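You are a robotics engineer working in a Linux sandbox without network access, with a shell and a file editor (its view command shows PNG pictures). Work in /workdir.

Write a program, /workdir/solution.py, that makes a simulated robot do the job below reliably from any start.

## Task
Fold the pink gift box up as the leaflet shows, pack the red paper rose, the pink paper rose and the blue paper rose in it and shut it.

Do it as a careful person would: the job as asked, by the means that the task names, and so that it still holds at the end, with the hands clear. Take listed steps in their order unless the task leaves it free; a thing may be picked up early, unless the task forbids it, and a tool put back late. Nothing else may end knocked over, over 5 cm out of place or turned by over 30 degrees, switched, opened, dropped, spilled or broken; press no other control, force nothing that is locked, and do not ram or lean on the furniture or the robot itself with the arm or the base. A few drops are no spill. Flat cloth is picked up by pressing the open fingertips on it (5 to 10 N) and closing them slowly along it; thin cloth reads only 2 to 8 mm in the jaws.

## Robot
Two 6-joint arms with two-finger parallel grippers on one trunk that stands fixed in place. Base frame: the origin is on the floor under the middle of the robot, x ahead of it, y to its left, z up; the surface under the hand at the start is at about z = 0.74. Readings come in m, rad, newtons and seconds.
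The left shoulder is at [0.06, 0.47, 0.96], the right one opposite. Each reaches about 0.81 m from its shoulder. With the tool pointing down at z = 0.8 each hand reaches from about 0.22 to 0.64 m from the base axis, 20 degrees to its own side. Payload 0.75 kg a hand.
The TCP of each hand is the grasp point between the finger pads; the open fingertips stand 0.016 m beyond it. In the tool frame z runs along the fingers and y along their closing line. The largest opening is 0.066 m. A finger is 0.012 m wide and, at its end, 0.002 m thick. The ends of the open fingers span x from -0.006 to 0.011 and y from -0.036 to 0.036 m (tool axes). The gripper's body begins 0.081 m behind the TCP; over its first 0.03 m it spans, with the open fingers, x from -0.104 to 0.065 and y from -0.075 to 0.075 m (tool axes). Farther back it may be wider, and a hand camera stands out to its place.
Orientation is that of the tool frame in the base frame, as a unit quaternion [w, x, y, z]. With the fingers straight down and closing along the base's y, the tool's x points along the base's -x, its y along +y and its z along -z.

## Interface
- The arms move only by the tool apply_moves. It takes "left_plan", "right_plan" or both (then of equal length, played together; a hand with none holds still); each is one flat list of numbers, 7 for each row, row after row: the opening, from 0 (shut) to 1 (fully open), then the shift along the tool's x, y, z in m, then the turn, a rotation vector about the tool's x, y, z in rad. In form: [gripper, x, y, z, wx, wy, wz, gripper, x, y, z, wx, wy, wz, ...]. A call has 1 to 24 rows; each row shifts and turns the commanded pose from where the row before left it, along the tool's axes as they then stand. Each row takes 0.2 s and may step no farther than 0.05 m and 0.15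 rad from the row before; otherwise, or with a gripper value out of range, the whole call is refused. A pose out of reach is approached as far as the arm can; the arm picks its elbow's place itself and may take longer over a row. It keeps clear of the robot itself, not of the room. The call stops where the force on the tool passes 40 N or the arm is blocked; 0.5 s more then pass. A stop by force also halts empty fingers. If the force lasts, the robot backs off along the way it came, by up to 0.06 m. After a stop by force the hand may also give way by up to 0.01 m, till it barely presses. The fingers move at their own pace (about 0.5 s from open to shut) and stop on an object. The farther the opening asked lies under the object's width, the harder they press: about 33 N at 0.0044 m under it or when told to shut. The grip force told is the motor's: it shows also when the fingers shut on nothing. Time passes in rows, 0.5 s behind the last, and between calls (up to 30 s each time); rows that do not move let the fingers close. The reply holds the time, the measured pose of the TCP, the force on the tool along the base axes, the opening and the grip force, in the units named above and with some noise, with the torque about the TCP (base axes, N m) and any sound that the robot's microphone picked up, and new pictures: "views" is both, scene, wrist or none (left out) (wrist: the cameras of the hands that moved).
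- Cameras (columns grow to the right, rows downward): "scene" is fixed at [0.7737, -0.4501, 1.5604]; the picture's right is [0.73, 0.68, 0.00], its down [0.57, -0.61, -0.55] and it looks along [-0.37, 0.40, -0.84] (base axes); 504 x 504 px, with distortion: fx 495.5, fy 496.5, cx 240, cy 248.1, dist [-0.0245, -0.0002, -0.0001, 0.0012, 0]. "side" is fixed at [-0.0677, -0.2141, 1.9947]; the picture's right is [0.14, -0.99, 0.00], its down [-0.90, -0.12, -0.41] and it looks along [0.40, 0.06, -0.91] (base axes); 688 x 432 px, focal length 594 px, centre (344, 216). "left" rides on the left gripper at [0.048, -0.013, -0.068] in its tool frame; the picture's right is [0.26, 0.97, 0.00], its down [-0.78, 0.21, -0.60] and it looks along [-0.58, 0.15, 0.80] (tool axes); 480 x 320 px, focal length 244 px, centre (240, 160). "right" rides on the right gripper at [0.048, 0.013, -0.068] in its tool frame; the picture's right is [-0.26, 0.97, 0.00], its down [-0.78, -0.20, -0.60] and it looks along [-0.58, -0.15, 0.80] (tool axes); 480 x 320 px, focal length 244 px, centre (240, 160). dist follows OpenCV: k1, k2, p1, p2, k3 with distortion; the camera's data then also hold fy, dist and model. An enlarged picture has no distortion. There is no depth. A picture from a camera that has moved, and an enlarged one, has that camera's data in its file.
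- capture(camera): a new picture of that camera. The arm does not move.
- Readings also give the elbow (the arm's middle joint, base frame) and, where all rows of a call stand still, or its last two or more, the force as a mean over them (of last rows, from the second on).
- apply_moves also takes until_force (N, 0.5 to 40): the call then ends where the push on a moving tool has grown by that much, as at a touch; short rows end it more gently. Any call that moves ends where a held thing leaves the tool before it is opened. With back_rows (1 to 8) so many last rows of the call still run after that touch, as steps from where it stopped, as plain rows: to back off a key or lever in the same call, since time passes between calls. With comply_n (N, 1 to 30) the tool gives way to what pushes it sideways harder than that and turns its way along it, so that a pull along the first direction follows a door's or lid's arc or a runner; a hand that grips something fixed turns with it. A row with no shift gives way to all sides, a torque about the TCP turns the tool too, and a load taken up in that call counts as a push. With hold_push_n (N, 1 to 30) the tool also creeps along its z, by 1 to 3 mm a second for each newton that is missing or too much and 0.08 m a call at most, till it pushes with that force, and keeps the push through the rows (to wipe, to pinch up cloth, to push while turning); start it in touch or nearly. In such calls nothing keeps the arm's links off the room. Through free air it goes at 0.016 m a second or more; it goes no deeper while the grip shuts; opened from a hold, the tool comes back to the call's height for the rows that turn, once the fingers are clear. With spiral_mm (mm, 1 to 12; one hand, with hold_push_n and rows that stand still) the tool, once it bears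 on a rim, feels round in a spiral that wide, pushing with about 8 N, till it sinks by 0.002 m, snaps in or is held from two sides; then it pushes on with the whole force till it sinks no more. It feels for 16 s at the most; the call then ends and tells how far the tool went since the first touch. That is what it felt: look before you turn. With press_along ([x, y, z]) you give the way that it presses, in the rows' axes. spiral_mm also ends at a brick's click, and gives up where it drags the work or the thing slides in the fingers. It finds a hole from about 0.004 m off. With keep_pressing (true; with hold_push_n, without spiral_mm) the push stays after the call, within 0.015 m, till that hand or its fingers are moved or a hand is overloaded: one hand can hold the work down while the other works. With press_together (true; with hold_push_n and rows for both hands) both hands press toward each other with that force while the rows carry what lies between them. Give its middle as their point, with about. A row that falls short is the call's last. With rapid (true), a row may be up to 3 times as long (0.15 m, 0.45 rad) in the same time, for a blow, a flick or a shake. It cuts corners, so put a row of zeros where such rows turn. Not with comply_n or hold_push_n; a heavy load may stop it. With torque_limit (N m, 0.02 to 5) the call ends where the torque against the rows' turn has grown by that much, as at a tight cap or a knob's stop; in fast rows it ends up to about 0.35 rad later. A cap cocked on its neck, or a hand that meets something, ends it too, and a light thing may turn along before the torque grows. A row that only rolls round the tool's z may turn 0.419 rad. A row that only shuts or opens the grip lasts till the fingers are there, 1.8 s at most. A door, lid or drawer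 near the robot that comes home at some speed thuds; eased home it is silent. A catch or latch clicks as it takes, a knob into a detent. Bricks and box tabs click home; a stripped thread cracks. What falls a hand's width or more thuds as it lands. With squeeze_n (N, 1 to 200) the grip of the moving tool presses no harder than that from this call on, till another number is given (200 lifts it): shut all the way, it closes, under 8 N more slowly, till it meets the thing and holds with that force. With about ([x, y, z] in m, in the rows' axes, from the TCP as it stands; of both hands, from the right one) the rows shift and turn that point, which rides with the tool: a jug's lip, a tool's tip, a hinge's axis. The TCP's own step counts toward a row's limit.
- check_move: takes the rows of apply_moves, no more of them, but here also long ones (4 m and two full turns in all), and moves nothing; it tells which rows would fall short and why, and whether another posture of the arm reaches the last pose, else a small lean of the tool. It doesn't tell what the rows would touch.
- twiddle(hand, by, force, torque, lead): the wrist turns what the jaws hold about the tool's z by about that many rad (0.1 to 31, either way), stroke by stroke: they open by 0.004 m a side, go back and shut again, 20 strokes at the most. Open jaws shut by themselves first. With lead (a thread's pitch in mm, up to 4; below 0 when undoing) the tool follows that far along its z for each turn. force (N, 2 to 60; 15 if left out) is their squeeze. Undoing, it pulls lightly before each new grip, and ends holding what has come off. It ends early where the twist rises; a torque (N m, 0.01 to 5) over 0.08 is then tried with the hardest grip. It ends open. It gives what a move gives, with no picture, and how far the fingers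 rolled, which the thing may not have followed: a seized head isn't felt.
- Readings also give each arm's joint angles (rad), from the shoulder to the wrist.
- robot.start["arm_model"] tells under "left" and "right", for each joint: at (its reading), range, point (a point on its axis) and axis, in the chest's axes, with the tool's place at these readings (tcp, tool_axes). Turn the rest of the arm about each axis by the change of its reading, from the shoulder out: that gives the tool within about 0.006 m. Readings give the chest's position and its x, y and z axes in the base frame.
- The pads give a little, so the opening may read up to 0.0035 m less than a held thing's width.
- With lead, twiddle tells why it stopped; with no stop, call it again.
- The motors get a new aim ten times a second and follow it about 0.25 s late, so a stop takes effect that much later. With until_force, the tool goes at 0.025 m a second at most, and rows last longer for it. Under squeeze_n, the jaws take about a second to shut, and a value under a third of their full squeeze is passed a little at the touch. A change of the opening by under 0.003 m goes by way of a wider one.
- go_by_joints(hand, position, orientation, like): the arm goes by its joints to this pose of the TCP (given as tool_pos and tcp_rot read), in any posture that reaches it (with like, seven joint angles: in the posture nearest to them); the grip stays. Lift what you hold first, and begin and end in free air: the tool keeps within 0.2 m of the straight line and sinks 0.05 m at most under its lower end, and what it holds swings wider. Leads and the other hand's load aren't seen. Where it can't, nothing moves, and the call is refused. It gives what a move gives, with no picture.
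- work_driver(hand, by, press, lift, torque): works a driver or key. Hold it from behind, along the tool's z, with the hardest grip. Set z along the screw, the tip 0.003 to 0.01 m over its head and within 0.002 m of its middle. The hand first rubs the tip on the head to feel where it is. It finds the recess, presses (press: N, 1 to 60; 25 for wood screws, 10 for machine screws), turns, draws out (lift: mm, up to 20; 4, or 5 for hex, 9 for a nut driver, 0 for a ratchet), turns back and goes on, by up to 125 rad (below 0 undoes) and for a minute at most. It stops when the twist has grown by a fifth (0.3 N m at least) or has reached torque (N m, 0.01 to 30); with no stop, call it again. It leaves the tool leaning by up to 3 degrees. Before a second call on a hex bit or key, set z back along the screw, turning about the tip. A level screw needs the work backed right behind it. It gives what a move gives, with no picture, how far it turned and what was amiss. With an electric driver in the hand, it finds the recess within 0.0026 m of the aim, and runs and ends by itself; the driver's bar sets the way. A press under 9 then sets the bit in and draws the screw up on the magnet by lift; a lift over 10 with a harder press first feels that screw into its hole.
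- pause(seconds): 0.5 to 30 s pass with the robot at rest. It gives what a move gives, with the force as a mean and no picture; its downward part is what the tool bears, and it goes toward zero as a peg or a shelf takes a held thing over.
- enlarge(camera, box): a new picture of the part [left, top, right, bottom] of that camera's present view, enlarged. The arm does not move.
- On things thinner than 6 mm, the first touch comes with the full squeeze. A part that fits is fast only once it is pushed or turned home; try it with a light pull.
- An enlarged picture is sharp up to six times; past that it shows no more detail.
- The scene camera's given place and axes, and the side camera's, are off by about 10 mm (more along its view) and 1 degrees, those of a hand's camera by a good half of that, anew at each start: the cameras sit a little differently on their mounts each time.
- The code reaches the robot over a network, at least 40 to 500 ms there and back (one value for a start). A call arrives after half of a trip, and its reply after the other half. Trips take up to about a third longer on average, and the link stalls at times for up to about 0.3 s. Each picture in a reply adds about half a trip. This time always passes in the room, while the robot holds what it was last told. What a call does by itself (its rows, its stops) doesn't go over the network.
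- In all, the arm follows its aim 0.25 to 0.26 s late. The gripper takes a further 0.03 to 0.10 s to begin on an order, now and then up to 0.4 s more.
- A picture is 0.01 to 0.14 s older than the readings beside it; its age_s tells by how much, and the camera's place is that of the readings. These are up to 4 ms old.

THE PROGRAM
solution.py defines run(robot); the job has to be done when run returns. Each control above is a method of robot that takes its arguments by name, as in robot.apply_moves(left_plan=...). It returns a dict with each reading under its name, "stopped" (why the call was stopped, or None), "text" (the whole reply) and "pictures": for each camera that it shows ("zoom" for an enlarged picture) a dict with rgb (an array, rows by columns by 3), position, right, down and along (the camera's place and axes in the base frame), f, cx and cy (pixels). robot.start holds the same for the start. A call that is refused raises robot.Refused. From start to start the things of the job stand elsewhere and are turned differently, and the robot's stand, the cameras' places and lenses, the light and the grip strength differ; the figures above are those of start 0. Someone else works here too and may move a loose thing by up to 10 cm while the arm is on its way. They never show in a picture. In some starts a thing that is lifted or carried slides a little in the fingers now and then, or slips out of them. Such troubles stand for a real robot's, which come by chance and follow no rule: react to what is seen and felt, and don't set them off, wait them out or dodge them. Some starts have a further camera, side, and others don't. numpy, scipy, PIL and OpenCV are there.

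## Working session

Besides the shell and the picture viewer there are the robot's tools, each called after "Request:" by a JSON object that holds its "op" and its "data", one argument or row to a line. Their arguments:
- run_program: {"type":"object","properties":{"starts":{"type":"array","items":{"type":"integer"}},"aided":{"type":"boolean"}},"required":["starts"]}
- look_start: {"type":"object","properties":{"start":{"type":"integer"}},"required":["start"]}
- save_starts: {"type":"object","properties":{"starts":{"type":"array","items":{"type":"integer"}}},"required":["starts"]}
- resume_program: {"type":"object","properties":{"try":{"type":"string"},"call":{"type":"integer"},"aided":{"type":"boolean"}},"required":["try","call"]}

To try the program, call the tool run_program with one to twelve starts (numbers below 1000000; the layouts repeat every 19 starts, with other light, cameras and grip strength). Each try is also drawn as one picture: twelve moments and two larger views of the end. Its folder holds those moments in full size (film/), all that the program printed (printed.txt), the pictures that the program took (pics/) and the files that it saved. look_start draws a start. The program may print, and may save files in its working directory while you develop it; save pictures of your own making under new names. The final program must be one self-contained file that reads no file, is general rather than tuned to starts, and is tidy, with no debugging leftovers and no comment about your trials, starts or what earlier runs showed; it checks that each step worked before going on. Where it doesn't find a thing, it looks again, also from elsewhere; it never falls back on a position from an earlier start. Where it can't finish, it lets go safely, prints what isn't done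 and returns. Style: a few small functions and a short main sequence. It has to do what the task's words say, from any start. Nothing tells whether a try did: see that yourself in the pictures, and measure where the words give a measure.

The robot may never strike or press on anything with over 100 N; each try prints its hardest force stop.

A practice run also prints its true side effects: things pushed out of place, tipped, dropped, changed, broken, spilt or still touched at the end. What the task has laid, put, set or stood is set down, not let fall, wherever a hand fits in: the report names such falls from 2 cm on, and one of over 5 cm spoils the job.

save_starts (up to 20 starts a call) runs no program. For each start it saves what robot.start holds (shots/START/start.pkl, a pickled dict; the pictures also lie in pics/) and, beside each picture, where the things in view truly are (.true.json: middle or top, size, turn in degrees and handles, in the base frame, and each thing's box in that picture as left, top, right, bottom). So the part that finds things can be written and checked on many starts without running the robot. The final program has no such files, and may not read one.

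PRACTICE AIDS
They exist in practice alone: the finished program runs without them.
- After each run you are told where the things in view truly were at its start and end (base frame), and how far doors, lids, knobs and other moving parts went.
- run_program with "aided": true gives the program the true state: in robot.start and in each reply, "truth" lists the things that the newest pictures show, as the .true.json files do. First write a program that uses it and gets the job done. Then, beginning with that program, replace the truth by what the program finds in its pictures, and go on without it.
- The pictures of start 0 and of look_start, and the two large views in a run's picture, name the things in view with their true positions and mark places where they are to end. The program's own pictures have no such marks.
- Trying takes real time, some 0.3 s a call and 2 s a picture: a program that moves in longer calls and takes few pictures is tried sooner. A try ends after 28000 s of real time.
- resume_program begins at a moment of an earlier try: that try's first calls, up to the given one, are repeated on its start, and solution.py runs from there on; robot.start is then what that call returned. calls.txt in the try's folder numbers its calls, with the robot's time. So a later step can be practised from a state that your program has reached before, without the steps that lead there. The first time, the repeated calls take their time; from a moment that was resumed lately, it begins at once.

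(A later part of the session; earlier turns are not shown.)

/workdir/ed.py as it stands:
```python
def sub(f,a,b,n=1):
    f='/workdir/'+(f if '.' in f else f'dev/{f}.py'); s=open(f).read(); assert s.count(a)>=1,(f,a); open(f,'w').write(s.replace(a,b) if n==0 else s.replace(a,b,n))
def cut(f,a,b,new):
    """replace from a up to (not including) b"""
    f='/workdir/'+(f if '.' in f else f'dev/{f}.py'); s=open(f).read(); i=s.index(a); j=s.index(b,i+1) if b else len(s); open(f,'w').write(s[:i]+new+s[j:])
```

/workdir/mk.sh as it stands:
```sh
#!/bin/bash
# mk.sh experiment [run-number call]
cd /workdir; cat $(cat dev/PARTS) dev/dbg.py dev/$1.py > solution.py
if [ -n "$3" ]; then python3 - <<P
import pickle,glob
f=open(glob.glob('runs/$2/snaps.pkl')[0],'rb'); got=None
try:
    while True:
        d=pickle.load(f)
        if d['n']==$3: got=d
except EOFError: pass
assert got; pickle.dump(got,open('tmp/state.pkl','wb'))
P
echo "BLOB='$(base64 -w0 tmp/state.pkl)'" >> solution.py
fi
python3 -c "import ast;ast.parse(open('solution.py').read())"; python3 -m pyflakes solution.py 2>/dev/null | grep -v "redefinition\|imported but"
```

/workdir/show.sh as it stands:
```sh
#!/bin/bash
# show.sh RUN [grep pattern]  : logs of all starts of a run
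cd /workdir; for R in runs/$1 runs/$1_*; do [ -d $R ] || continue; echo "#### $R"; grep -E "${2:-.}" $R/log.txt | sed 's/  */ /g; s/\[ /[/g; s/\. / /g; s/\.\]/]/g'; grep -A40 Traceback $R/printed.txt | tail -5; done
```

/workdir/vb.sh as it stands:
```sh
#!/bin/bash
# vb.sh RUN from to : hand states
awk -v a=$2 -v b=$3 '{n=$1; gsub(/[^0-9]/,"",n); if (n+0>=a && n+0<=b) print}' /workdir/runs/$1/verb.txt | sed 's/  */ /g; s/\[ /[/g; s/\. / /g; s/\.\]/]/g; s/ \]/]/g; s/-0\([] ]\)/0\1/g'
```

```bash
cd /workdir && cat dev/roses.py && ./mk.sh full && wc solution.py && cat show.sh vb.sh ed.py
```

```text
# ---------------------------------------------------------------- roses

ROSES = ("red", "pink", "blue")
SLOTS = ((-20, -44), (20, -12), (-20, 20))      # their places in the box
LEANS = (12, 24, 34, 42)                        # leaning, the hand reaches farther; only the first two fit into the box
# balls (x, y, z, radius; mm from the fingertips, tool frame) that cover the open hand
HAND_BALLS = np.array([(0, sign * y, z, radius) for sign in (1, -1) for y, z, radius in ((36, -4, 4), (42, -30, 12), (48, -65, 18), (50, -112, 30))]
                      + [(0, 0, -112, 32), (45, 0, -86, 22), (-72, 0, -142, 34), (0, 0, -175, 45)]) * MM


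def table_grid(cell, *heights):
    x, y, z = np.meshgrid(np.arange(0.15, 0.75, cell), np.arange(-0.45, 0.45, cell), np.add(heights, TABLE_Z), indexing="ij")
    return np.stack([x, y, z], -1)


def roses_in(view):
    """The places of the roses that a picture shows whole."""
    grid = table_grid(0.002, 0.014)[:, :, 0]
    pixels = view.project(grid)
    pink, warm = (sample(image, pixels, outside=0) for image in (view.pink, view.warm))
    masks = {"red": (pink > 0.35) & (warm > 0.36), "pink": (pink > 0.29) & (warm < 0.36), "blue": warm < -0.2}
    found = {}
    for colour, mask in masks.items():
        count, labels = cv2.connectedComponents(thick(cv2.morphologyEx(np.uint8(mask), cv2.MORPH_CLOSE, disc(3)), 7))
        for blob in (np.uint8(labels == label) for label in range(1, count)):
            ring = cv2.dilate(blob, disc(9)) > cv2.dilate(blob, disc(5))
            if 950 < 4 * blob.sum() < 2800 and ((warm > 0.06) | (pink > 0.05))[ring].mean() > 0.75:
                found[colour] = grid[blob > 0].mean(axis=0)[:2]
    return found


class Room:
    """What stands on the table: all places behind which no picture shows the table, and the roses."""

    def __init__(self, views):
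        sightings = [roses_in(view) for view in views]
        self.roses = {colour: np.median([seen[colour] for seen in sightings if colour in seen], axis=0)
                      for colour in ROSES if any(colour in seen for seen in sightings)}
        grid = table_grid(0.01, *np.arange(0.012, 0.22, 0.01))
        solid = np.all([sample(view.known, view.project(grid), outside=0, order=0) == 0 for view in views], axis=0)
        solid[..., :7] |= solid[..., 7:9].all(axis=2, keepdims=True)       # a wooden foot looks like the table
        solid[grid[..., 0] < 0.25] = ((grid[..., 0] < 0.205) & (grid[..., 2] < 0.84))[grid[..., 0] < 0.25]      # the robot's stand
        for place in self.roses.values():
            solid[np.linalg.norm(grid[..., :2] - place, axis=-1) < 0.036] = False
        self.corner, self.distances = grid[0, 0, 0], distance_transform_edt(~np.logical_and.accumulate(solid, axis=2)) * 0.01

    def space(self, points, others):
        """How far the points are from all that stands fixed, and from these other points."""
        fixed = map_coordinates(self.distances, ((points - self.corner) / 0.01).T, order=1, mode="nearest") - 0.005
        return np.minimum(fixed, np.linalg.norm(points[:, None] - others, axis=2).min(axis=1))

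    def clearance(self, pose, box, held):
        """The least distance of the open hand from all things but the rose of this colour."""
        others = np.array([(*place + 0.017 * heading(angle), TABLE_Z + 0.022)
                           for colour, place in self.roses.items() if colour != held for angle in range(0, 360, 45)])
        card = box.points()
        others = np.r_[others.reshape(-1, 3), card[card[:, 2] > TABLE_Z + 0.01], [[0, 0, 0]]]
        return (self.space(carry(pose, HAND_BALLS[:, :3]), others) - HAND_BALLS[:, 3]).min()


def look_left(rig, point, distance, spin=0):
    """A picture of a point anywhere on the table, from the left hand."""
    lean = np.interp(point[0], [0.33, 0.62], [5, -20]), np.interp(point[1], [-0.1, 0.3], [28, 0])
    return rig.look("left", point, distance, lean, spin, least=0.135)


def survey(rig, views=()):
    """Looks over the table, and again from nearer if a rose is missing."""
    views = list(views)
    rig.park("right")
    for distance in (350, 260):
        views += [look_left(rig, point, distance) for point in ((0.3, 0.3), (0.32, 0.08), (0.46, 0.08), (0.58, 0), (0.58, 0.22), (0.44, 0.3))]
        views += [look_left(rig, (0.43, y), distance, -90) for y in (0.28, 0.18, 0.08, -0.03)]
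        room = Room(views)
        if len(room.roses) == len(ROSES):
            return room
    raise Failed("not all three roses were found")


def sight_rose(rig, room, colour):
    """A close look at where the rose should be; where it is not, a search."""
    for distance in (230, 370, 230, None, 230):
        seen = roses_in(look_left(rig, room.roses[colour], distance)) if distance else survey(rig).roses
        moved = colour not in seen or np.linalg.norm(seen[colour] - room.roses[colour]) > 0.04
        room.roses.update(seen)
        if distance == 230 and not moved:
            return
    raise Failed(f"the {colour} rose was not found")


def rose_pose(place, lean, toward, height=7):
    """The wrist leans toward this direction; the fingers close across it."""
    return hand_pose(planar(*place, np.radians(toward)), (0, 0, height), (lean, 0), 180)


def best_grasp(arm, room, box, colour, place, lean):
    """The clearance and the pose of the roomiest hold, with this lean, of a rose at this place."""
    options = [(-1, 0, None)]
    for toward in range(20, 240, 12):
        pose = rose_pose(place, lean, toward * HANDS[arm.name])
        joints = [arm.posture(lifted(pose, height)) for height in (-0.008, 0.1)]
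        if all(angles is not None and angles[4] > 0.3 and abs(angles[5]) < 2.2 for angles in joints):
            options.append((min(room.clearance(pose, box, colour), 0.02), -abs(toward - 110), pose))
    return max(options, key=lambda option: option[:2])[::2]


def holds_rose(arm):
    return 0.026 < arm.opening < 0.048


def grip_rose(rig, hand, pose):
    rig.hop(hand, lifted(pose, 0.04), 0.135, grip=1)
    rig.fly(hand, pose)
    rig.go(hand, pose, grip=0, squeeze_n=5)
    for _ in range(4):
        before = rig.arms[hand].opening
        rig.wait(0.5)
        if before - rig.arms[hand].opening < 0.0005:
            break


def carry_rose(rig, hand, room, box, colour, start, end, least=0.045):
    """Takes the rose at one pose and sets it down at the other, as low as the way allows. Tells whether it arrived."""
    arm = rig.arms[hand]
    for height in (least, 0.07, 0.095, 0.11):
        ends = [arm.reach(at_least(pose, height), arm.untwisted)[1] for pose in (start, end)]
        way = [at_least(pose, height) for pose in (start, *arm.between(*ends, 12), end)]
        if min(room.clearance(pose, box, colour) for pose in way) > 0.008:
            break
    grip_rose(rig, hand, start)
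    for poses in (way[:1], way[1:], [lifted(end, 0.008)]):
        if holds_rose(arm):
            rig.fly(hand, *poses, step=0.025)
    if holds_rose(arm):
        rig.go(hand, end)
    arrived = holds_rose(arm)
    rig.go(hand, arm.goal, grip=(arm.opening + 0.009) / FULL_OPENING if arrived else 0.7, squeeze_n=200)
    rig.go(hand, at_least(arm.goal, 0.1))
    if arrived:
        room.roses[colour] = end[:2, 3]
    return arrived


def nearest(points, others):
    """For each point, the level distance to the nearest of the others."""
    return np.linalg.norm(np.atleast_2d(points)[:, None, :2] - others[:, :2], axis=2).min(axis=1)


def first_grasp(rig, room, box, colour, place, hands=HANDS, leans=LEANS):
    """Clearance, pose, hand and lean of the first of these ways to hold a rose that is roomy, or else of the roomiest."""
    grasps = []
    for hand, lean in product(hands, leans):
        grasps.append((*best_grasp(rig.arms[hand], room, box, colour, place, lean), hand, lean))
        if grasps[-1][0] > 0.006:
            break
    return max(grasps, key=lambda grasp: grasp[0])


def move_rose(rig, room, box, colour, taboos):
    """Takes a rose to a free spot that keeps these (points, distance), if possible one from which it can be packed."""
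    place = room.roses[colour]
    _, start, hand, lean = first_grasp(rig, room, box, colour, place)
    if start is None:
        raise Failed(f"the {colour} rose is out of reach")
    arm = rig.arms[hand]
    others = np.array([(*other, TABLE_Z + 0.02) for name, other in room.roses.items() if name != colour])
    spots = table_grid(0.015, 0.02).reshape(-1, 3)
    spots = spots[(spots[:, 0] > 0.27) & (nearest(spots, arm.points[:1]) < 0.565 + 0.2 * np.sin(np.radians(lean)))]
    spots = spots[room.space(spots, others) > 0.045]
    for points, distance in (*taboos, (place[None], 0.02)):
        spots = spots[nearest(spots, points) > distance]
    costs = (nearest(spots, place[None]) - 6 * np.minimum(room.space(spots, others), 0.08)
             + 4 * np.maximum(nearest(spots, rig.arms["left"].points[:1]), 0.63))
    options = []
    for spot in spots[np.argsort(costs)][:30, :2]:
        clearance, end = best_grasp(arm, room, box, colour, spot, lean)
        handy = clearance > 0.008 and first_grasp(rig, room, box, colour, spot, ["left"], LEANS[:2])[0] > 0.006
        options.append((handy, min(clearance, 0.008), end))
        if handy:
            break
    _, clearance, end = max(options, key=lambda option: option[:2], default=(False, -1, None))
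    if clearance < 0:
        raise Failed(f"there is no free spot for the {colour} rose")
    if hand == "right":
        rig.park("left")
    carry_rose(rig, hand, room, box, colour, start, end)
    rig.park("right")


def clear_roses(rig, room, box):
    """Moves the roses that lie where the box is to be dragged and folded."""
    dragged = (*SIDES_PLACE[:2], box.place[2])
    places = [np.linspace(*ends, 6) for ends in ((box.place, dragged), (dragged, SIDES_PLACE), (box.place, SIDES_PLACE))]
    way = np.concatenate([box.points(place)[::3] for place in np.concatenate(places)])
    work = np.r_[box.points(SIDES_PLACE), box.points(np.add(FRONT_PLACE, [0, 0.015, 0]), WALLS), box.points(WINGS_PLACE, WALLS + EARS + FRONT)]

    def in_the_way():
        return [colour for colour, place in room.roses.items() if nearest(place, way) < 0.035 or nearest(place, work) < 0.052]
    for _ in range(9):
        if not in_the_way():
            return rig.park("left")
        colour = max(in_the_way(), key=lambda colour: room.roses[colour][1])
        sight_rose(rig, room, colour)
        if colour in in_the_way():
            move_rose(rig, room, box, colour, [(way, 0.045), (work, 0.064)])
    raise Failed("a rose stays in the way of the box")
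```

Request:
{"op": "run_program", "data": {
  "starts": [1,7,0,8,3,14],
  "aided": true
}}

```text
start 1: the program ran to its end; ended at 497 s after 291 calls; force stops 2, the hardest at 40 N; side effects: none; picture: runs/070_start1/film.png
truly, at the start (base frame, m): pink gift box middle [0.354, -0.061, 0.741], turned 171.0 degrees; paper rose middle [0.533, 0.154, 0.753], turned -14.0 degrees; pink gift box inside top [0.354, -0.063, 0.743], turned 171.0 degrees; paper rose middle [0.345, 0.172, 0.754], turned 61.0 degrees; paper rose middle [0.631, 0.075, 0.754], turned 99.0 degrees; glue applicator middle [0.52, 0.275, 0.804], turned -90.0 degrees; fringed pompom middle [0.39, 0.3, 0.751], turned 90.0 degrees; pink gift box inner wall middle [0.378, 0.084, 0.741], turned to 0.0 degrees (shut 90.0, open 0.0); pink gift box wall top middle [0.374, 0.06, 0.741], turned to 0.0 degrees (shut 90.0, open 0.0); pink gift box back wall middle [0.338, -0.158, 0.741], turned to -0.0 degrees (shut 90.0, open 0.0); pink gift box right back ear middle [0.247, -0.143, 0.741], turned to 0.0 degrees (shut 90.0, open 0.0); pink gift box front wall middle [0.37, 0.036, 0.741], turned to -0.0 degrees (shut 90.0, open 0.0); pink gift box right front ear middle [0.278, 0.052, 0.741], turned to -0.0 degrees (shut 90.0, open 0.0); pink gift box right side middle [0.262, -0.047, 0.741], turned to -0.0 degrees (shut 90.0, open 0.0); pink gift box left back ear middle [0.43, -0.173, 0.741], turned to 0.0 degrees (shut 90.0, open 0.0); pink gift box lid middle [0.324, -0.25, 0.741], turned to 0.0 degrees (shut 90.0, open 0.0)
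truly, at the end (base frame, m): pink gift box middle [0.339, -0.093, 0.741], turned 177.0 degrees; paper rose middle [0.533, 0.154, 0.753], turned -14.0 degrees; pink gift box inside top [0.339, -0.094, 0.743], turned 177.0 degrees; paper rose middle [0.344, 0.197, 0.754], turned 61.0 degrees; paper rose middle [0.631, 0.075, 0.754], turned 99.0 degrees; pink gift box left side middle [0.412, -0.096, 0.763], turned to 86.2 degrees (shut 90.0, open 0.0); pink gift box left back ear middle [0.41, -0.193, 0.763], turned to -7.3 degrees (shut 90.0, open 0.0); pink gift box back wall middle [0.334, -0.191, 0.742], turned to 0.0 degrees (shut 90.0, open 0.0); pink gift box left front ear middle [0.419, 0.004, 0.763], turned to -6.9 degrees (shut 90.0, open 0.0); pink gift box front wall middle [0.343, 0.006, 0.742], turned to 0.3 degrees (shut 90.0, open 0.0); pink gift box right side middle [0.246, -0.088, 0.742], turned to 0.7 degrees (shut 90.0, open 0.0); pink gift box right back ear middle [0.242, -0.186, 0.742], turned to 0.3 degrees (shut 90.0, open 0.0); pink gift box wall top middle [0.344, 0.03, 0.742], turned to -0.0 degrees (shut 90.0, open 0.0); pink gift box lid middle [0.33, -0.284, 0.742], turned to -0.1 degrees (shut 90.0, open 0.0); pink gift box inner wall middle [0.345, 0.055, 0.742], turned to -0.0 degrees (shut 90.0, open 0.0); pink gift box right front ear middle [0.25, 0.012, 0.742], turned to 0.6 degrees (shut 90.0, open 0.0)
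truly, parts that move: pink gift box inner wall turns from 90 (shut) to 0 (open) degrees: 0 at the start, 0 to 0 on the way, -0 at the end; pink gift box wall top turns from 90 (shut) to 0 (open) degrees: 0 at the start, 0 to 0 on the way, -0 at the end; pink gift box back wall turns from 90 (shut) to 0 (open) degrees: -0 at the start, -0.1 to 0.3 on the way, 0 at the end; pink gift box right back ear turns from 90 (shut) to 0 (open) degrees: 0 at the start, 0 to 0.4 on the way, 0.3 at the end; pink gift box front wall turns from 90 (shut) to 0 (open) degrees: -0 at the start, -0 to 0.5 on the way, 0.3 at the end; pink gift box right front ear turns from 90 (shut) to 0 (open) degrees: -0 at the start, -0 to 0.6 on the way, 0.6 at the end; pink gift box right side turns from 90 (shut) to 0 (open) degrees: -0 at the start, -0 to 0.7 on the way, 0.7 at the end; pink gift box left back ear turns from 90 (shut) to 0 (open) degrees: 0 at the start, -19.3 to 0.1 on the way, -7.3 at the end

start 7: the program ran to its end; ended at 2144 s after 1146 calls; force stops 4, the hardest at 40 N; side effects: gift is still touched; picture: runs/070_start7/film.png
truly, at the start (base frame, m): pink gift box middle [0.298, -0.078, 0.741], turned 156.0 degrees; paper rose middle [0.272, 0.147, 0.753], turned -61.0 degrees; pink gift box inside top [0.298, -0.08, 0.743], turned 156.0 degrees; paper rose middle [0.414, 0.213, 0.754], turned 1.0 degrees; paper rose middle [0.35, 0.26, 0.754], turned 3.0 degrees; glue applicator middle [0.42, 0.325, 0.804], turned -90.0 degrees; pink gift box front wall middle [0.339, 0.011, 0.741], turned to -0.0 degrees (shut 90.0, open 0.0); pink gift box right side middle [0.214, -0.04, 0.741], turned to 0.0 degrees (shut 90.0, open 0.0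); pink gift box right front ear middle [0.255, 0.051, 0.741], turned to -0.0 degrees (shut 90.0, open 0.0); fringed pompom middle [0.29, 0.35, 0.751], turned 90.0 degrees; pink gift box wall top middle [0.349, 0.034, 0.741], turned to 0.0 degrees (shut 90.0, open 0.0); pink gift box inner wall middle [0.359, 0.056, 0.741], turned to 0.0 degrees (shut 90.0, open 0.0); pink gift box left side middle [0.383, -0.117, 0.741], turned to -0.0 degrees (shut 90.0, open 0.0); pink gift box back wall middle [0.258, -0.168, 0.741], turned to -0.0 degrees (shut 90.0, open 0.0); pink gift box left front ear middle [0.424, -0.025, 0.741], turned to -0.0 degrees (shut 90.0, open 0.0); pink gift box right back ear middle [0.174, -0.129, 0.741], turned to 0.0 degrees (shut 90.0, open 0.0)
truly, at the end (base frame, m): pink gift box middle [0.305, -0.048, 0.741], turned 180.0 degrees; paper rose middle [0.281, 0.197, 0.753], turned -60.0 degrees; pink gift box inside top [0.305, -0.05, 0.743], turned 180.0 degrees; paper rose middle [0.414, 0.213, 0.754], turned 1.0 degrees; paper rose middle [0.35, 0.26, 0.754], turned 3.0 degrees; pink gift box left side middle [0.377, -0.049, 0.763], turned to 90.4 degrees (shut 90.0, open 0.0); pink gift box left back ear middle [0.352, -0.123, 0.763], turned to 86.1 degrees (shut 90.0, open 0.0); pink gift box right side middle [0.234, -0.048, 0.763], turned to 90.1 degrees (shut 90.0, open 0.0); pink gift box right back ear middle [0.258, -0.123, 0.763], turned to 85.6 degrees (shut 90.0, open 0.0); pink gift box back wall middle [0.305, -0.146, 0.745], turned to 9.9 degrees (shut 90.0, open 0.0); pink gift box inner wall middle [0.306, 0.021, 0.765], turned to 101.3 degrees (shut 90.0, open 0.0); pink gift box front wall middle [0.306, 0.028,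 0.763], turned to 89.5 degrees (shut 90.0, open 0.0); pink gift box wall top middle [0.306, 0.025, 0.785], turned to 77.6 degrees (shut 90.0, open 0.0); pink gift box left front ear middle [0.35, 0.025, 0.763], turned to 89.6 degrees (shut 90.0, open 0.0); pink gift box lid middle [0.305, -0.233, 0.778], turned to 14.5 degrees (shut 90.0, open 0.0); pink gift box left lid wing middle [0.373, -0.229, 0.794], turned to 88.5 degrees (shut 90.0, open 0.0)
truly, parts that move: pink gift box front wall turns from 90 (shut) to 0 (open) degrees: -0 at the start, -0.2 to 90.7 on the way, 89.5 at the end; pink gift box right side turns from 90 (shut) to 0 (open) degrees: 0 at the start, 0 to 160.4 on the way, 90.1 at the end; pink gift box right front ear turns from 90 (shut) to 0 (open) degrees: -0 at the start, -77.6 to 149.5 on the way, 89.6 at the end; pink gift box wall top turns from 90 (shut) to 0 (open) degrees: 0 at the start, 0 to 79.8 on the way, 77.6 at the end; pink gift box inner wall turns from 90 (shut) to 0 (open) degrees: 0 at the start, -0.2 to 133.3 on the way, 101.3 at the end; pink gift box left side turns from 90 (shut) to 0 (open) degrees: -0 at the start, -0 to 160.8 on the way, 90.4 at the end; pink gift box back wall turns from 90 (shut) to 0 (open) degrees: -0 at the start, -1.8 to 36.7 on the way, 9.9 at the end; pink gift box left front ear turns from 90 (shut) to 0 (open) degrees: -0 at the start, -71.8 to 148.8 on the way, 89.6 at the end

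start 0: the program ran to its end; ended at 251 s after 157 calls; force stops 0; side effects: none; picture: runs/070_start0/film.png
truly, at the start (base frame, m): pink gift box middle [0.386, -0.134, 0.741], turned -158.0 degrees; paper rose middle [0.442, 0.074, 0.753], turned -66.0 degrees; pink gift box inside top [0.387, -0.136, 0.743], turned -158.0 degrees; paper rose middle [0.301, 0.122, 0.754], turned -75.0 degrees; paper rose middle [0.585, 0.011, 0.754], turned 98.0 degrees; pink gift box back wall middle [0.424, -0.225, 0.741], turned to -0.0 degrees (shut 90.0, open 0.0); pink gift box right side middle [0.3, -0.17, 0.741], turned to 0.0 degrees (shut 90.0, open 0.0); pink gift box right back ear middle [0.338, -0.26, 0.741], turned to 0.0 degrees (shut 90.0, open 0.0); pink gift box left side middle [0.472, -0.099, 0.741], turned to 0.0 degrees (shut 90.0, open 0.0); pink gift box left back ear middle [0.509, -0.189, 0.741], turned to 0.0 degrees (shut 90.0, open 0.0); pink gift box front wall middle [0.349, -0.043, 0.741], turned to -0.0 degrees (shut 90.0, open 0.0); pink gift box right front ear middle [0.262, -0.077, 0.741], turned to -0.0 degrees (shut 90.0, open 0.0); pink gift box lid middle [0.459, -0.311, 0.741], turned to 0.0 degrees (shut 90.0, open 0.0); pink gift box wall top middle [0.339, -0.02, 0.741], turned to 0.0 degrees (shut 90.0, open 0.0); pink gift box right lid wing middle [0.383, -0.345, 0.741], turned to 0.0 degrees (shut 90.0, open 0.0); glue applicator middle [0.47, 0.225, 0.804], turned -90.0 degrees
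truly, at the end (base frame, m): pink gift box middle [0.386, -0.134, 0.741], turned -158.0 degrees; paper rose middle [0.462, 0.151, 0.753], turned 42.0 degrees; pink gift box inside top [0.387, -0.136, 0.743], turned -158.0 degrees; paper rose middle [0.505, 0.12, 0.754], turned -98.0 degrees; paper rose middle [0.585, 0.011, 0.754], turned 98.0 degrees; pink gift box front wall middle [0.349, -0.043, 0.741], turned to -0.0 degrees (shut 90.0, open 0.0); pink gift box wall top middle [0.339, -0.02, 0.741], turned to 0.0 degrees (shut 90.0, open 0.0); pink gift box left side middle [0.472, -0.099, 0.741], turned to 0.0 degrees (shut 90.0, open 0.0); pink gift box right side middle [0.3, -0.17, 0.741], turned to 0.0 degrees (shut 90.0, open 0.0); pink gift box left front ear middle [0.434, -0.006, 0.741], turned to -0.0 degrees (shut 90.0, open 0.0); pink gift box inner wall middle [0.33, 0.003, 0.741], turned to 0.0 degrees (shut 90.0, open 0.0); pink gift box right front ear middle [0.262, -0.077, 0.741], turned to -0.0 degrees (shut 90.0, open 0.0); pink gift box back wall middle [0.424, -0.225, 0.741], turned to -0.0 degrees (shut 90.0, open 0.0); pink gift box left back ear middle [0.509, -0.189, 0.741], turned to 0.0 degrees (shut 90.0, open 0.0); pink gift box right back ear middle [0.338, -0.26, 0.741], turned to 0.0 degrees (shut 90.0, open 0.0); pink gift box lid middle [0.459, -0.311, 0.741], turned to 0.0 degrees (shut 90.0, open 0.0)
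truly, parts that move: pink gift box back wall turns from 90 (shut) to 0 (open) degrees: -0 at the start, -0 to -0 on the way, -0 at the end; pink gift box right side turns from 90 (shut) to 0 (open) degrees: 0 at the start, 0 to 0 on the way, 0 at the end; pink gift box right back ear turns from 90 (shut) to 0 (open) degrees: 0 at the start, 0 to 0 on the way, 0 at the end; pink gift box left side turns from 90 (shut) to 0 (open) degrees: 0 at the start, 0 to 0 on the way, 0 at the end; pink gift box left back ear turns from 90 (shut) to 0 (open) degrees: 0 at the start, 0 to 0 on the way, 0 at the end; pink gift box front wall turns from 90 (shut) to 0 (open) degrees: -0 at the start, -0 to -0 on the way, -0 at the end; pink gift box right front ear turns from 90 (shut) to 0 (open) degrees: -0 at the start, -0 to -0 on the way, -0 at the end; pink gift box lid turns from 90 (shut) to 0 (open) degrees: 0 at the start, 0 to 0 on the way, 0 at the end

start 8: the program ran to its end; ended at 2261 s after 1106 calls; force stops 10, the hardest at 40 N; side effects: gift is still touched; picture: runs/070_start8/film.png
truly, at the start (base frame, m): pink gift box middle [0.371, -0.074, 0.741], turned 170.0 degrees; paper rose middle [0.531, 0.149, 0.753], turned -80.0 degrees; pink gift box inside top [0.371, -0.075, 0.743], turned 170.0 degrees; paper rose middle [0.406, 0.214, 0.754], turned 23.0 degrees; paper rose middle [0.299, 0.179, 0.754], turned -28.0 degrees; glue applicator middle [0.42, 0.325, 0.804], turned -90.0 degrees; fringed pompom middle [0.29, 0.35, 0.751], turned 90.0 degrees; pink gift box back wall middle [0.354, -0.171, 0.741], turned to -0.0 degrees (shut 90.0, open 0.0); pink gift box right back ear middle [0.263, -0.154, 0.741],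 turned to 0.0 degrees (shut 90.0, open 0.0); pink gift box right side middle [0.279, -0.058, 0.741], turned to 0.0 degrees (shut 90.0, open 0.0); pink gift box left back ear middle [0.446, -0.186, 0.741], turned to 0.0 degrees (shut 90.0, open 0.0); pink gift box left side middle [0.463, -0.09, 0.741], turned to 0.0 degrees (shut 90.0, open 0.0); pink gift box lid middle [0.338, -0.262, 0.741], turned to 0.0 degrees (shut 90.0, open 0.0); pink gift box right lid wing middle [0.255, -0.25, 0.741], turned to 0.0 degrees (shut 90.0, open 0.0); pink gift box front wall middle [0.388, 0.023, 0.741], turned to -0.0 degrees (shut 90.0, open 0.0); dotted tin lid middle [0.375, 0.475, 0.752], turned -90.0 degrees
truly, at the end (base frame, m): pink gift box middle [0.305, -0.053, 0.741], turned 180.0 degrees; paper rose middle [0.531, 0.149, 0.753], turned -80.0 degrees; pink gift box inside top [0.305, -0.055, 0.743], turned 180.0 degrees; paper rose middle [0.406, 0.214, 0.754], turned 23.0 degrees; paper rose middle [0.299, 0.179, 0.754], turned -28.0 degrees; pink gift box left side middle [0.377, -0.054, 0.763], turned to 89.3 degrees (shut 90.0, open 0.0); pink gift box left back ear middle [0.352, -0.128, 0.763], turned to 86.7 degrees (shut 90.0, open 0.0); pink gift box right back ear middle [0.258, -0.127, 0.762], turned to 87.9 degrees (shut 90.0, open 0.0); pink gift box right side middle [0.234, -0.053, 0.763], turned to 91.6 degrees (shut 90.0, open 0.0); pink gift box back wall middle [0.305, -0.15, 0.75], turned to 22.1 degrees (shut 90.0, open 0.0); pink gift box inner wall middle [0.306, 0.016, 0.763], turned to 87.5 degrees (shut 90.0, open 0.0); pink gift box front wall middle [0.306, 0.024, 0.763], turned to 89.3 degrees (shut 90.0, open 0.0); pink gift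 box wall top middle [0.306, 0.02, 0.784], turned to 91.6 degrees (shut 90.0, open 0.0); pink gift box left front ear middle [0.351, 0.02, 0.763], turned to 89.5 degrees (shut 90.0, open 0.0); pink gift box right front ear middle [0.262, 0.02, 0.762], turned to 89.6 degrees (shut 90.0, open 0.0); pink gift box lid middle [0.304, -0.237, 0.784], turned to -0.8 degrees (shut 90.0, open 0.0)
truly, parts that move: pink gift box back wall turns from 90 (shut) to 0 (open) degrees: -0 at the start, -0.9 to 55.7 on the way, 22.1 at the end; pink gift box right back ear turns from 90 (shut) to 0 (open) degrees: 0 at the start, -78 to 150.2 on the way, 87.9 at the end; pink gift box right side turns from 90 (shut) to 0 (open) degrees: 0 at the start, 0 to 161.1 on the way, 91.6 at the end; pink gift box left back ear turns from 90 (shut) to 0 (open) degrees: 0 at the start, -22.2 to 149.9 on the way, 86.7 at the end; pink gift box left side turns from 90 (shut) to 0 (open) degrees: 0 at the start, 0 to 145.8 on the way, 89.3 at the end; pink gift box lid turns from 90 (shut) to 0 (open) degrees: 0 at the start, -1 to 14.3 on the way, -0.8 at the end; pink gift box right lid wing turns from 90 (shut) to 0 (open) degrees: 0 at the start, 0 to 147.3 on the way, 86.1 at the end; pink gift box front wall turns from 90 (shut) to 0 (open) degrees: -0 at the start, -0.2 to 90.7 on the way, 89.3 at the end

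start 3: the program ran to its end; ended at 1283 s after 706 calls; force stops 4, the hardest at 40 N; side effects: gift is still touched; gift front is still touched; gift inner is still touched; picture: runs/070_start3/film.png
truly, at the start (base frame, m): pink gift box middle [0.416, -0.093, 0.741], turned 164.0 degrees; paper rose middle [0.567, 0.172, 0.753], turned 148.0 degrees; pink gift box inside top [0.416, -0.094, 0.743], turned 164.0 degrees; paper rose middle [0.292, 0.107, 0.754], turned -71.0 degrees; paper rose middle [0.609, 0.079, 0.754], turned -119.0 degrees; glue applicator middle [0.47, 0.325, 0.804], turned -90.0 degrees; fringed pompom middle [0.34, 0.35, 0.751], turned 90.0 degrees; pink gift box right front ear middle [0.354, 0.029, 0.741], turned to -0.0 degrees (shut 90.0, open 0.0); pink gift box right side middle [0.327, -0.067, 0.741], turned to 0.0 degrees (shut 90.0, open 0.0); pink gift box inner wall middle [0.457, 0.049, 0.741], turned to 0.0 degrees (shut 90.0, open 0.0); pink gift box right back ear middle [0.3, -0.161, 0.741], turned to 0.0 degrees (shut 90.0, open 0.0); pink gift box wall top middle [0.45, 0.026, 0.741], turned to 0.0 degrees (shut 90.0, open 0.0); pink gift box back wall middle [0.389, -0.187, 0.741], turned to -0.0 degrees (shut 90.0, open 0.0); pink gift box front wall middle [0.443, 0.002, 0.741], turned to -0.0 degrees (shut 90.0, open 0.0); pink gift box right lid wing middle [0.282, -0.256, 0.741], turned to 0.0 degrees (shut 90.0, open 0.0); pink gift box lid middle [0.363, -0.277, 0.741], turned to 0.0 degrees (shut 90.0, open 0.0)
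truly, at the end (base frame, m): pink gift box middle [0.332, -0.046, 0.741], turned 177.0 degrees; paper rose middle [0.567, 0.172, 0.753], turned 148.0 degrees; pink gift box inside top [0.332, -0.048, 0.743], turned 177.0 degrees; paper rose middle [0.305, 0.199, 0.754], turned 2.0 degrees; paper rose middle [0.609, 0.079, 0.754], turned -119.0 degrees; pink gift box left front ear middle [0.38, 0.025, 0.763], turned to 89.6 degrees (shut 90.0, open 0.0); pink gift box inner wall middle [0.336, 0.024, 0.764], turned to 100.2 degrees (shut 90.0, open 0.0); pink gift box wall top middle [0.336, 0.027, 0.785], turned to 80.3 degrees (shut 90.0, open 0.0); pink gift box front wall middle [0.336, 0.03, 0.763], turned to 89.6 degrees (shut 90.0, open 0.0); pink gift box right back ear middle [0.281, -0.118, 0.762], turned to 86.7 degrees (shut 90.0, open 0.0); pink gift box left back ear middle [0.375, -0.124, 0.763], turned to 85.5 degrees (shut 90.0, open 0.0); pink gift box back wall middle [0.327, -0.144, 0.741], turned to 0.1 degrees (shut 90.0, open 0.0); pink gift box left side middle [0.403, -0.05, 0.763], turned to 90.5 degrees (shut 90.0, open 0.0); pink gift box right side middle [0.261, -0.042, 0.763], turned to 91.8 degrees (shut 90.0, open 0.0); pink gift box right front ear middle [0.293, 0.03, 0.762], turned to 89.6 degrees (shut 90.0, open 0.0); pink gift box lid middle [0.321, -0.237, 0.742], turned to -0.1 degrees (shut 90.0, open 0.0)
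truly, parts that move: pink gift box right front ear turns from 90 (shut) to 0 (open) degrees: -0 at the start, -76.6 to 149.8 on the way, 89.6 at the end; pink gift box right side turns from 90 (shut) to 0 (open) degrees: 0 at the start, 0 to 162.1 on the way, 91.8 at the end; pink gift box inner wall turns from 90 (shut) to 0 (open) degrees: 0 at the start, 0 to 136 on the way, 100.2 at the end; pink gift box right back ear turns from 90 (shut) to 0 (open) degrees: 0 at the start, -77.2 to 149.8 on the way, 86.7 at the end; pink gift box wall top turns from 90 (shut) to 0 (open) degrees: 0 at the start, -0.1 to 83.5 on the way, 80.3 at the end; pink gift box back wall turns from 90 (shut) to 0 (open) degrees: -0 at the start, -1 to 1 on the way, 0.1 at the end; pink gift box front wall turns from 90 (shut) to 0 (open) degrees: -0 at the start, -0.2 to 90.7 on the way, 89.6 at the end; pink gift box right lid wing turns from 90 (shut) to 0 (open) degrees: 0 at the start, 0 to 0.6 on the way, 0.6 at the end

start 14: the program ran to its end; ended at 2117 s after 1008 calls; force stops 4, the hardest at 48 N; side effects: gift is still touched; picture: runs/070_start14/film.png
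truly, at the start (base frame, m): pink gift box middle [0.322, -0.073, 0.741], turned -174.0 degrees; paper rose middle [0.495, 0.063, 0.753], turned 23.0 degrees; pink gift box inside top [0.322, -0.074, 0.743], turned -174.0 degrees; paper rose middle [0.539, 0.191, 0.754], turned 166.0 degrees; paper rose middle [0.333, 0.211, 0.754], turned -55.0 degrees; glue applicator middle [0.47, 0.325, 0.804], turned -90.0 degrees; fringed pompom middle [0.34, 0.35, 0.751], turned 90.0 degrees; pink gift box left side middle [0.415, -0.063, 0.741], turned to 0.0 degrees (shut 90.0, open 0.0); pink gift box front wall middle [0.312, 0.025, 0.741], turned to -0.0 degrees (shut 90.0, open 0.0); pink gift box back wall middle [0.332, -0.17, 0.741], turned to -0.0 degrees (shut 90.0, open 0.0); pink gift box left front ear middle [0.404, 0.037, 0.741], turned to -0.0 degrees (shut 90.0, open 0.0); pink gift box wall top middle [0.309, 0.05, 0.741], turned to 0.0 degrees (shut 90.0, open 0.0); pink gift box right side middle [0.229, -0.082, 0.741], turned to 0.0 degrees (shut 90.0, open 0.0); pink gift box left back ear middle [0.424, -0.16, 0.741], turned to 0.0 degrees (shut 90.0, open 0.0); pink gift box inner wall middle [0.306, 0.074, 0.741], turned to 0.0 degrees (shut 90.0, open 0.0); dotted tin lid middle [0.425, 0.475, 0.752], turned -90.0 degrees
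truly, at the end (base frame, m): pink gift box middle [0.308, -0.055, 0.741], turned 179.0 degrees; paper rose middle [0.49, 0.106, 0.753], turned 37.0 degrees; pink gift box inside top [0.308, -0.057, 0.743], turned 179.0 degrees; paper rose middle [0.539, 0.191, 0.754], turned 166.0 degrees; paper rose middle [0.333, 0.211, 0.754], turned -55.0 degrees; pink gift box right side middle [0.236, -0.054, 0.763], turned to 89.7 degrees (shut 90.0, open 0.0); pink gift box right back ear middle [0.26, -0.13, 0.763], turned to 85.7 degrees (shut 90.0, open 0.0); pink gift box left side middle [0.38, -0.056, 0.763], turned to 88.6 degrees (shut 90.0, open 0.0); pink gift box left back ear middle [0.354, -0.13, 0.763], turned to 86.3 degrees (shut 90.0, open 0.0); pink gift box back wall middle [0.307, -0.153, 0.745], turned to 9.8 degrees (shut 90.0, open 0.0); pink gift box inner wall middle [0.308, 0.015, 0.764], turned to 98.0 degrees (shut 90.0, open 0.0); pink gift box front wall middle [0.309, 0.022, 0.763], turned to 89.4 degrees (shut 90.0, open 0.0); pink gift box wall top middle [0.308, 0.018, 0.785], turned to 80.9 degrees (shut 90.0, open 0.0); pink gift box right front ear middle [0.264, 0.019, 0.763], turned to 89.5 degrees (shut 90.0, open 0.0); pink gift box left front ear middle [0.353, 0.018, 0.764], turned to 89.5 degrees (shut 90.0, open 0.0); pink gift box lid middle [0.306, -0.242, 0.77], turned to 7.7 degrees (shut 90.0, open 0.0)
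truly, parts that move: pink gift box left side turns from 90 (shut) to 0 (open) degrees: 0 at the start, 0 to 145.2 on the way, 88.6 at the end; pink gift box front wall turns from 90 (shut) to 0 (open) degrees: -0 at the start, -0.2 to 90.7 on the way, 89.4 at the end; pink gift box back wall turns from 90 (shut) to 0 (open) degrees: -0 at the start, -4.2 to 42.4 on the way, 9.8 at the end; pink gift box left front ear turns from 90 (shut) to 0 (open) degrees: -0 at the start, -20.3 to 149.3 on the way, 89.5 at the end; pink gift box wall top turns from 90 (shut) to 0 (open) degrees: 0 at the start, -0.1 to 83.2 on the way, 80.9 at the end; pink gift box right side turns from 90 (shut) to 0 (open) degrees: 0 at the start, 0 to 160.9 on the way, 89.7 at the end; pink gift box left back ear turns from 90 (shut) to 0 (open) degrees: 0 at the start, -20.7 to 149.7 on the way, 86.3 at the end; pink gift box inner wall turns from 90 (shut) to 0 (open) degrees: 0 at the start, -0.3 to 129.3 on the way, 98 at the end
```

```bash
cd /workdir && for s in 0 1 3; do echo "--- $s"; tail -n 14 runs/070_start$s/log.txt | cut -c1-260; done
```

```text
--- 0
== [0] 0s find |  [ 386. -134.   22.]
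[72] calib True 11111111111111 std 0.70 max 2.1 seed err [  6.4 -13.1  -2.3] err [3.4 0.2 0.3]
red[446.  73.]e4 pink[305. 121.]e4 blue[588.  11.]e3
== [114] 170s clear |  [ 386. -134.   22.]
[118] sight pink[307. 121.]e6
[130] carry l pink True [307. 121.] [510. 120.] lean 12
[135] sight red[450.  73.]e8
[148] carry l red True [450.  73.] [465. 150.] lean 12
== [151] 239s lay out |  [ 386. -134.   22.]
[155] see#27 r mf1.9 at [ 389. -134.   22.] err [3.5 0.3 0.3] 
EXC Failed('the left arm does not reach [ 0.4 -0.1  0.8]') [('lay_out', 1408), ('settle', 1399), ('drag', 1084), ('fly', 350), ('go', 345), ('move', 291), ('rows', 280), ('row', 240), ('reach', 215)]
== [157] 251s FAILED |  [ 386. -134.   22.]
--- 1
== [132] 193s lay out |  [354. -61.  -9.]
[136] see#26 r mf0.1 at [359. -62.  -9.] err [ 5.1 -0.7 -0.2] 
   call 143 STOPPED stopped in row 8 (right hand): the force on the tool passed its limit at 40 N 
[158] see#27 r mf0.4 at [372. -84.  -4.] err [ 3.4 -1.5  0.5] 
[221] calib True 11111111111111 std 0.66 max 2.5 seed err [ 3.4 -1.5  0.5] err [ 3.4 -0.7  0.3]
== [221] 332s far side |  [369. -83.  -4.]
[225] see#42 r mf0.6 at [371. -82.  -4.] err [2.4 0.7 0.2] Fs=0/0
[244] see#43 r mf1.5 at [368. -87.  -4.] err [ 5.1 -0.1 -0.1] Fs=11/12
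[258] see#44 r mf0.7 at [362. -89.  -4.] err [ 2.1 -0.4  0.6] Fs=31/31
[271] see#45 r mf2.0 at [349. -93.  -4.] err [ 2.8 -1.1 -0.2] Fs=68/67
[289] see#46 r mf1.7 at [342. -92.  -3.] err [3.3 0.7 0.3] Fs=87/86 FF=-6/-7 FB=-6/-7
   call 291 STOPPED stopped in row 6 (left hand): the force on the tool passed its limit at 40 N 
EXC Failed('the way of the left hand is blocked') [('raise_panel', 1422), ('settle', 1399), ('drag', 1083), ('hop', 368), ('fly', 353)]
== [291] 497s FAILED | Fs=86 FF=-7 FB=-7 [339. -93.  -3.]
--- 3
   call 542 STOPPED stopped in row 3 (left hand): the force on the tool passed its limit at 40 N 
[549] see#66 l mf0.2 at [343. -63.  -1.] err [ 8.8 -5.  -0.2] iw=7/6
[570] see#67 r mf0.1 at [335. -52.  -1.] err [ 9.2 -3.4 -1.3] 
[594] see#68 l mf0.1 at [335. -56.  -2.] err [ 9.9 -4.6 -0.6] iw=14/13
[598] see#69 l mf0.1 at [337. -56.  -2.] err [11.7 -4.9 -0.8] fw=1/-0 wt=-4/2 iw=17/13
[608] see#70 l mf0.2 at [335. -55.  -2.] err [ 9.2 -4.6 -0.5] fw=1/0 wt=-2/2 iw=14/13
[623] see#71 l mf0.3 at [336. -52.  -2.] err [ 9.9 -6.4 -0.9] fw=39/42 wt=8/2 iw=41/41
   call 639 SOUND ['heard: click, click']
[653] see#72 l mf2.1 at [334. -65.  -1.] err [  9.9 -19.2   0.3] fw=70/89 wt=43/82 iw=71/97
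[671] see#73 r mf0.1 at [333. -35.  -1.] err [ 9.5 -3.1 -0.6] wt=38/82 iw=74/97
[688] see#74 r mf0.1 at [333. -48.  -0.] err [ 8.5 -2.2 -0.5] wt=38/82 iw=74/97
[697] see#75 l mf0.4 at [326. -59.  -8.] err [ -0.9 -15.3  -8.2] fw=59/89 wt=42/82 iw=77/97
EXC Failed('the right arm does not reach [ 0.3 -0.1  0.8]') [('fold_front', 1467), ('lock_front', 1289), ('go', 345), ('move', 291), ('rows', 280), ('row', 240), ('reach', 215)]
== [706] 1283s FAILED | Fs=90 Ns=92 FF=90 NF=90 FB=86 NB=87 fw=90 wt=80 iw=100 [332. -46.  -3.]
```

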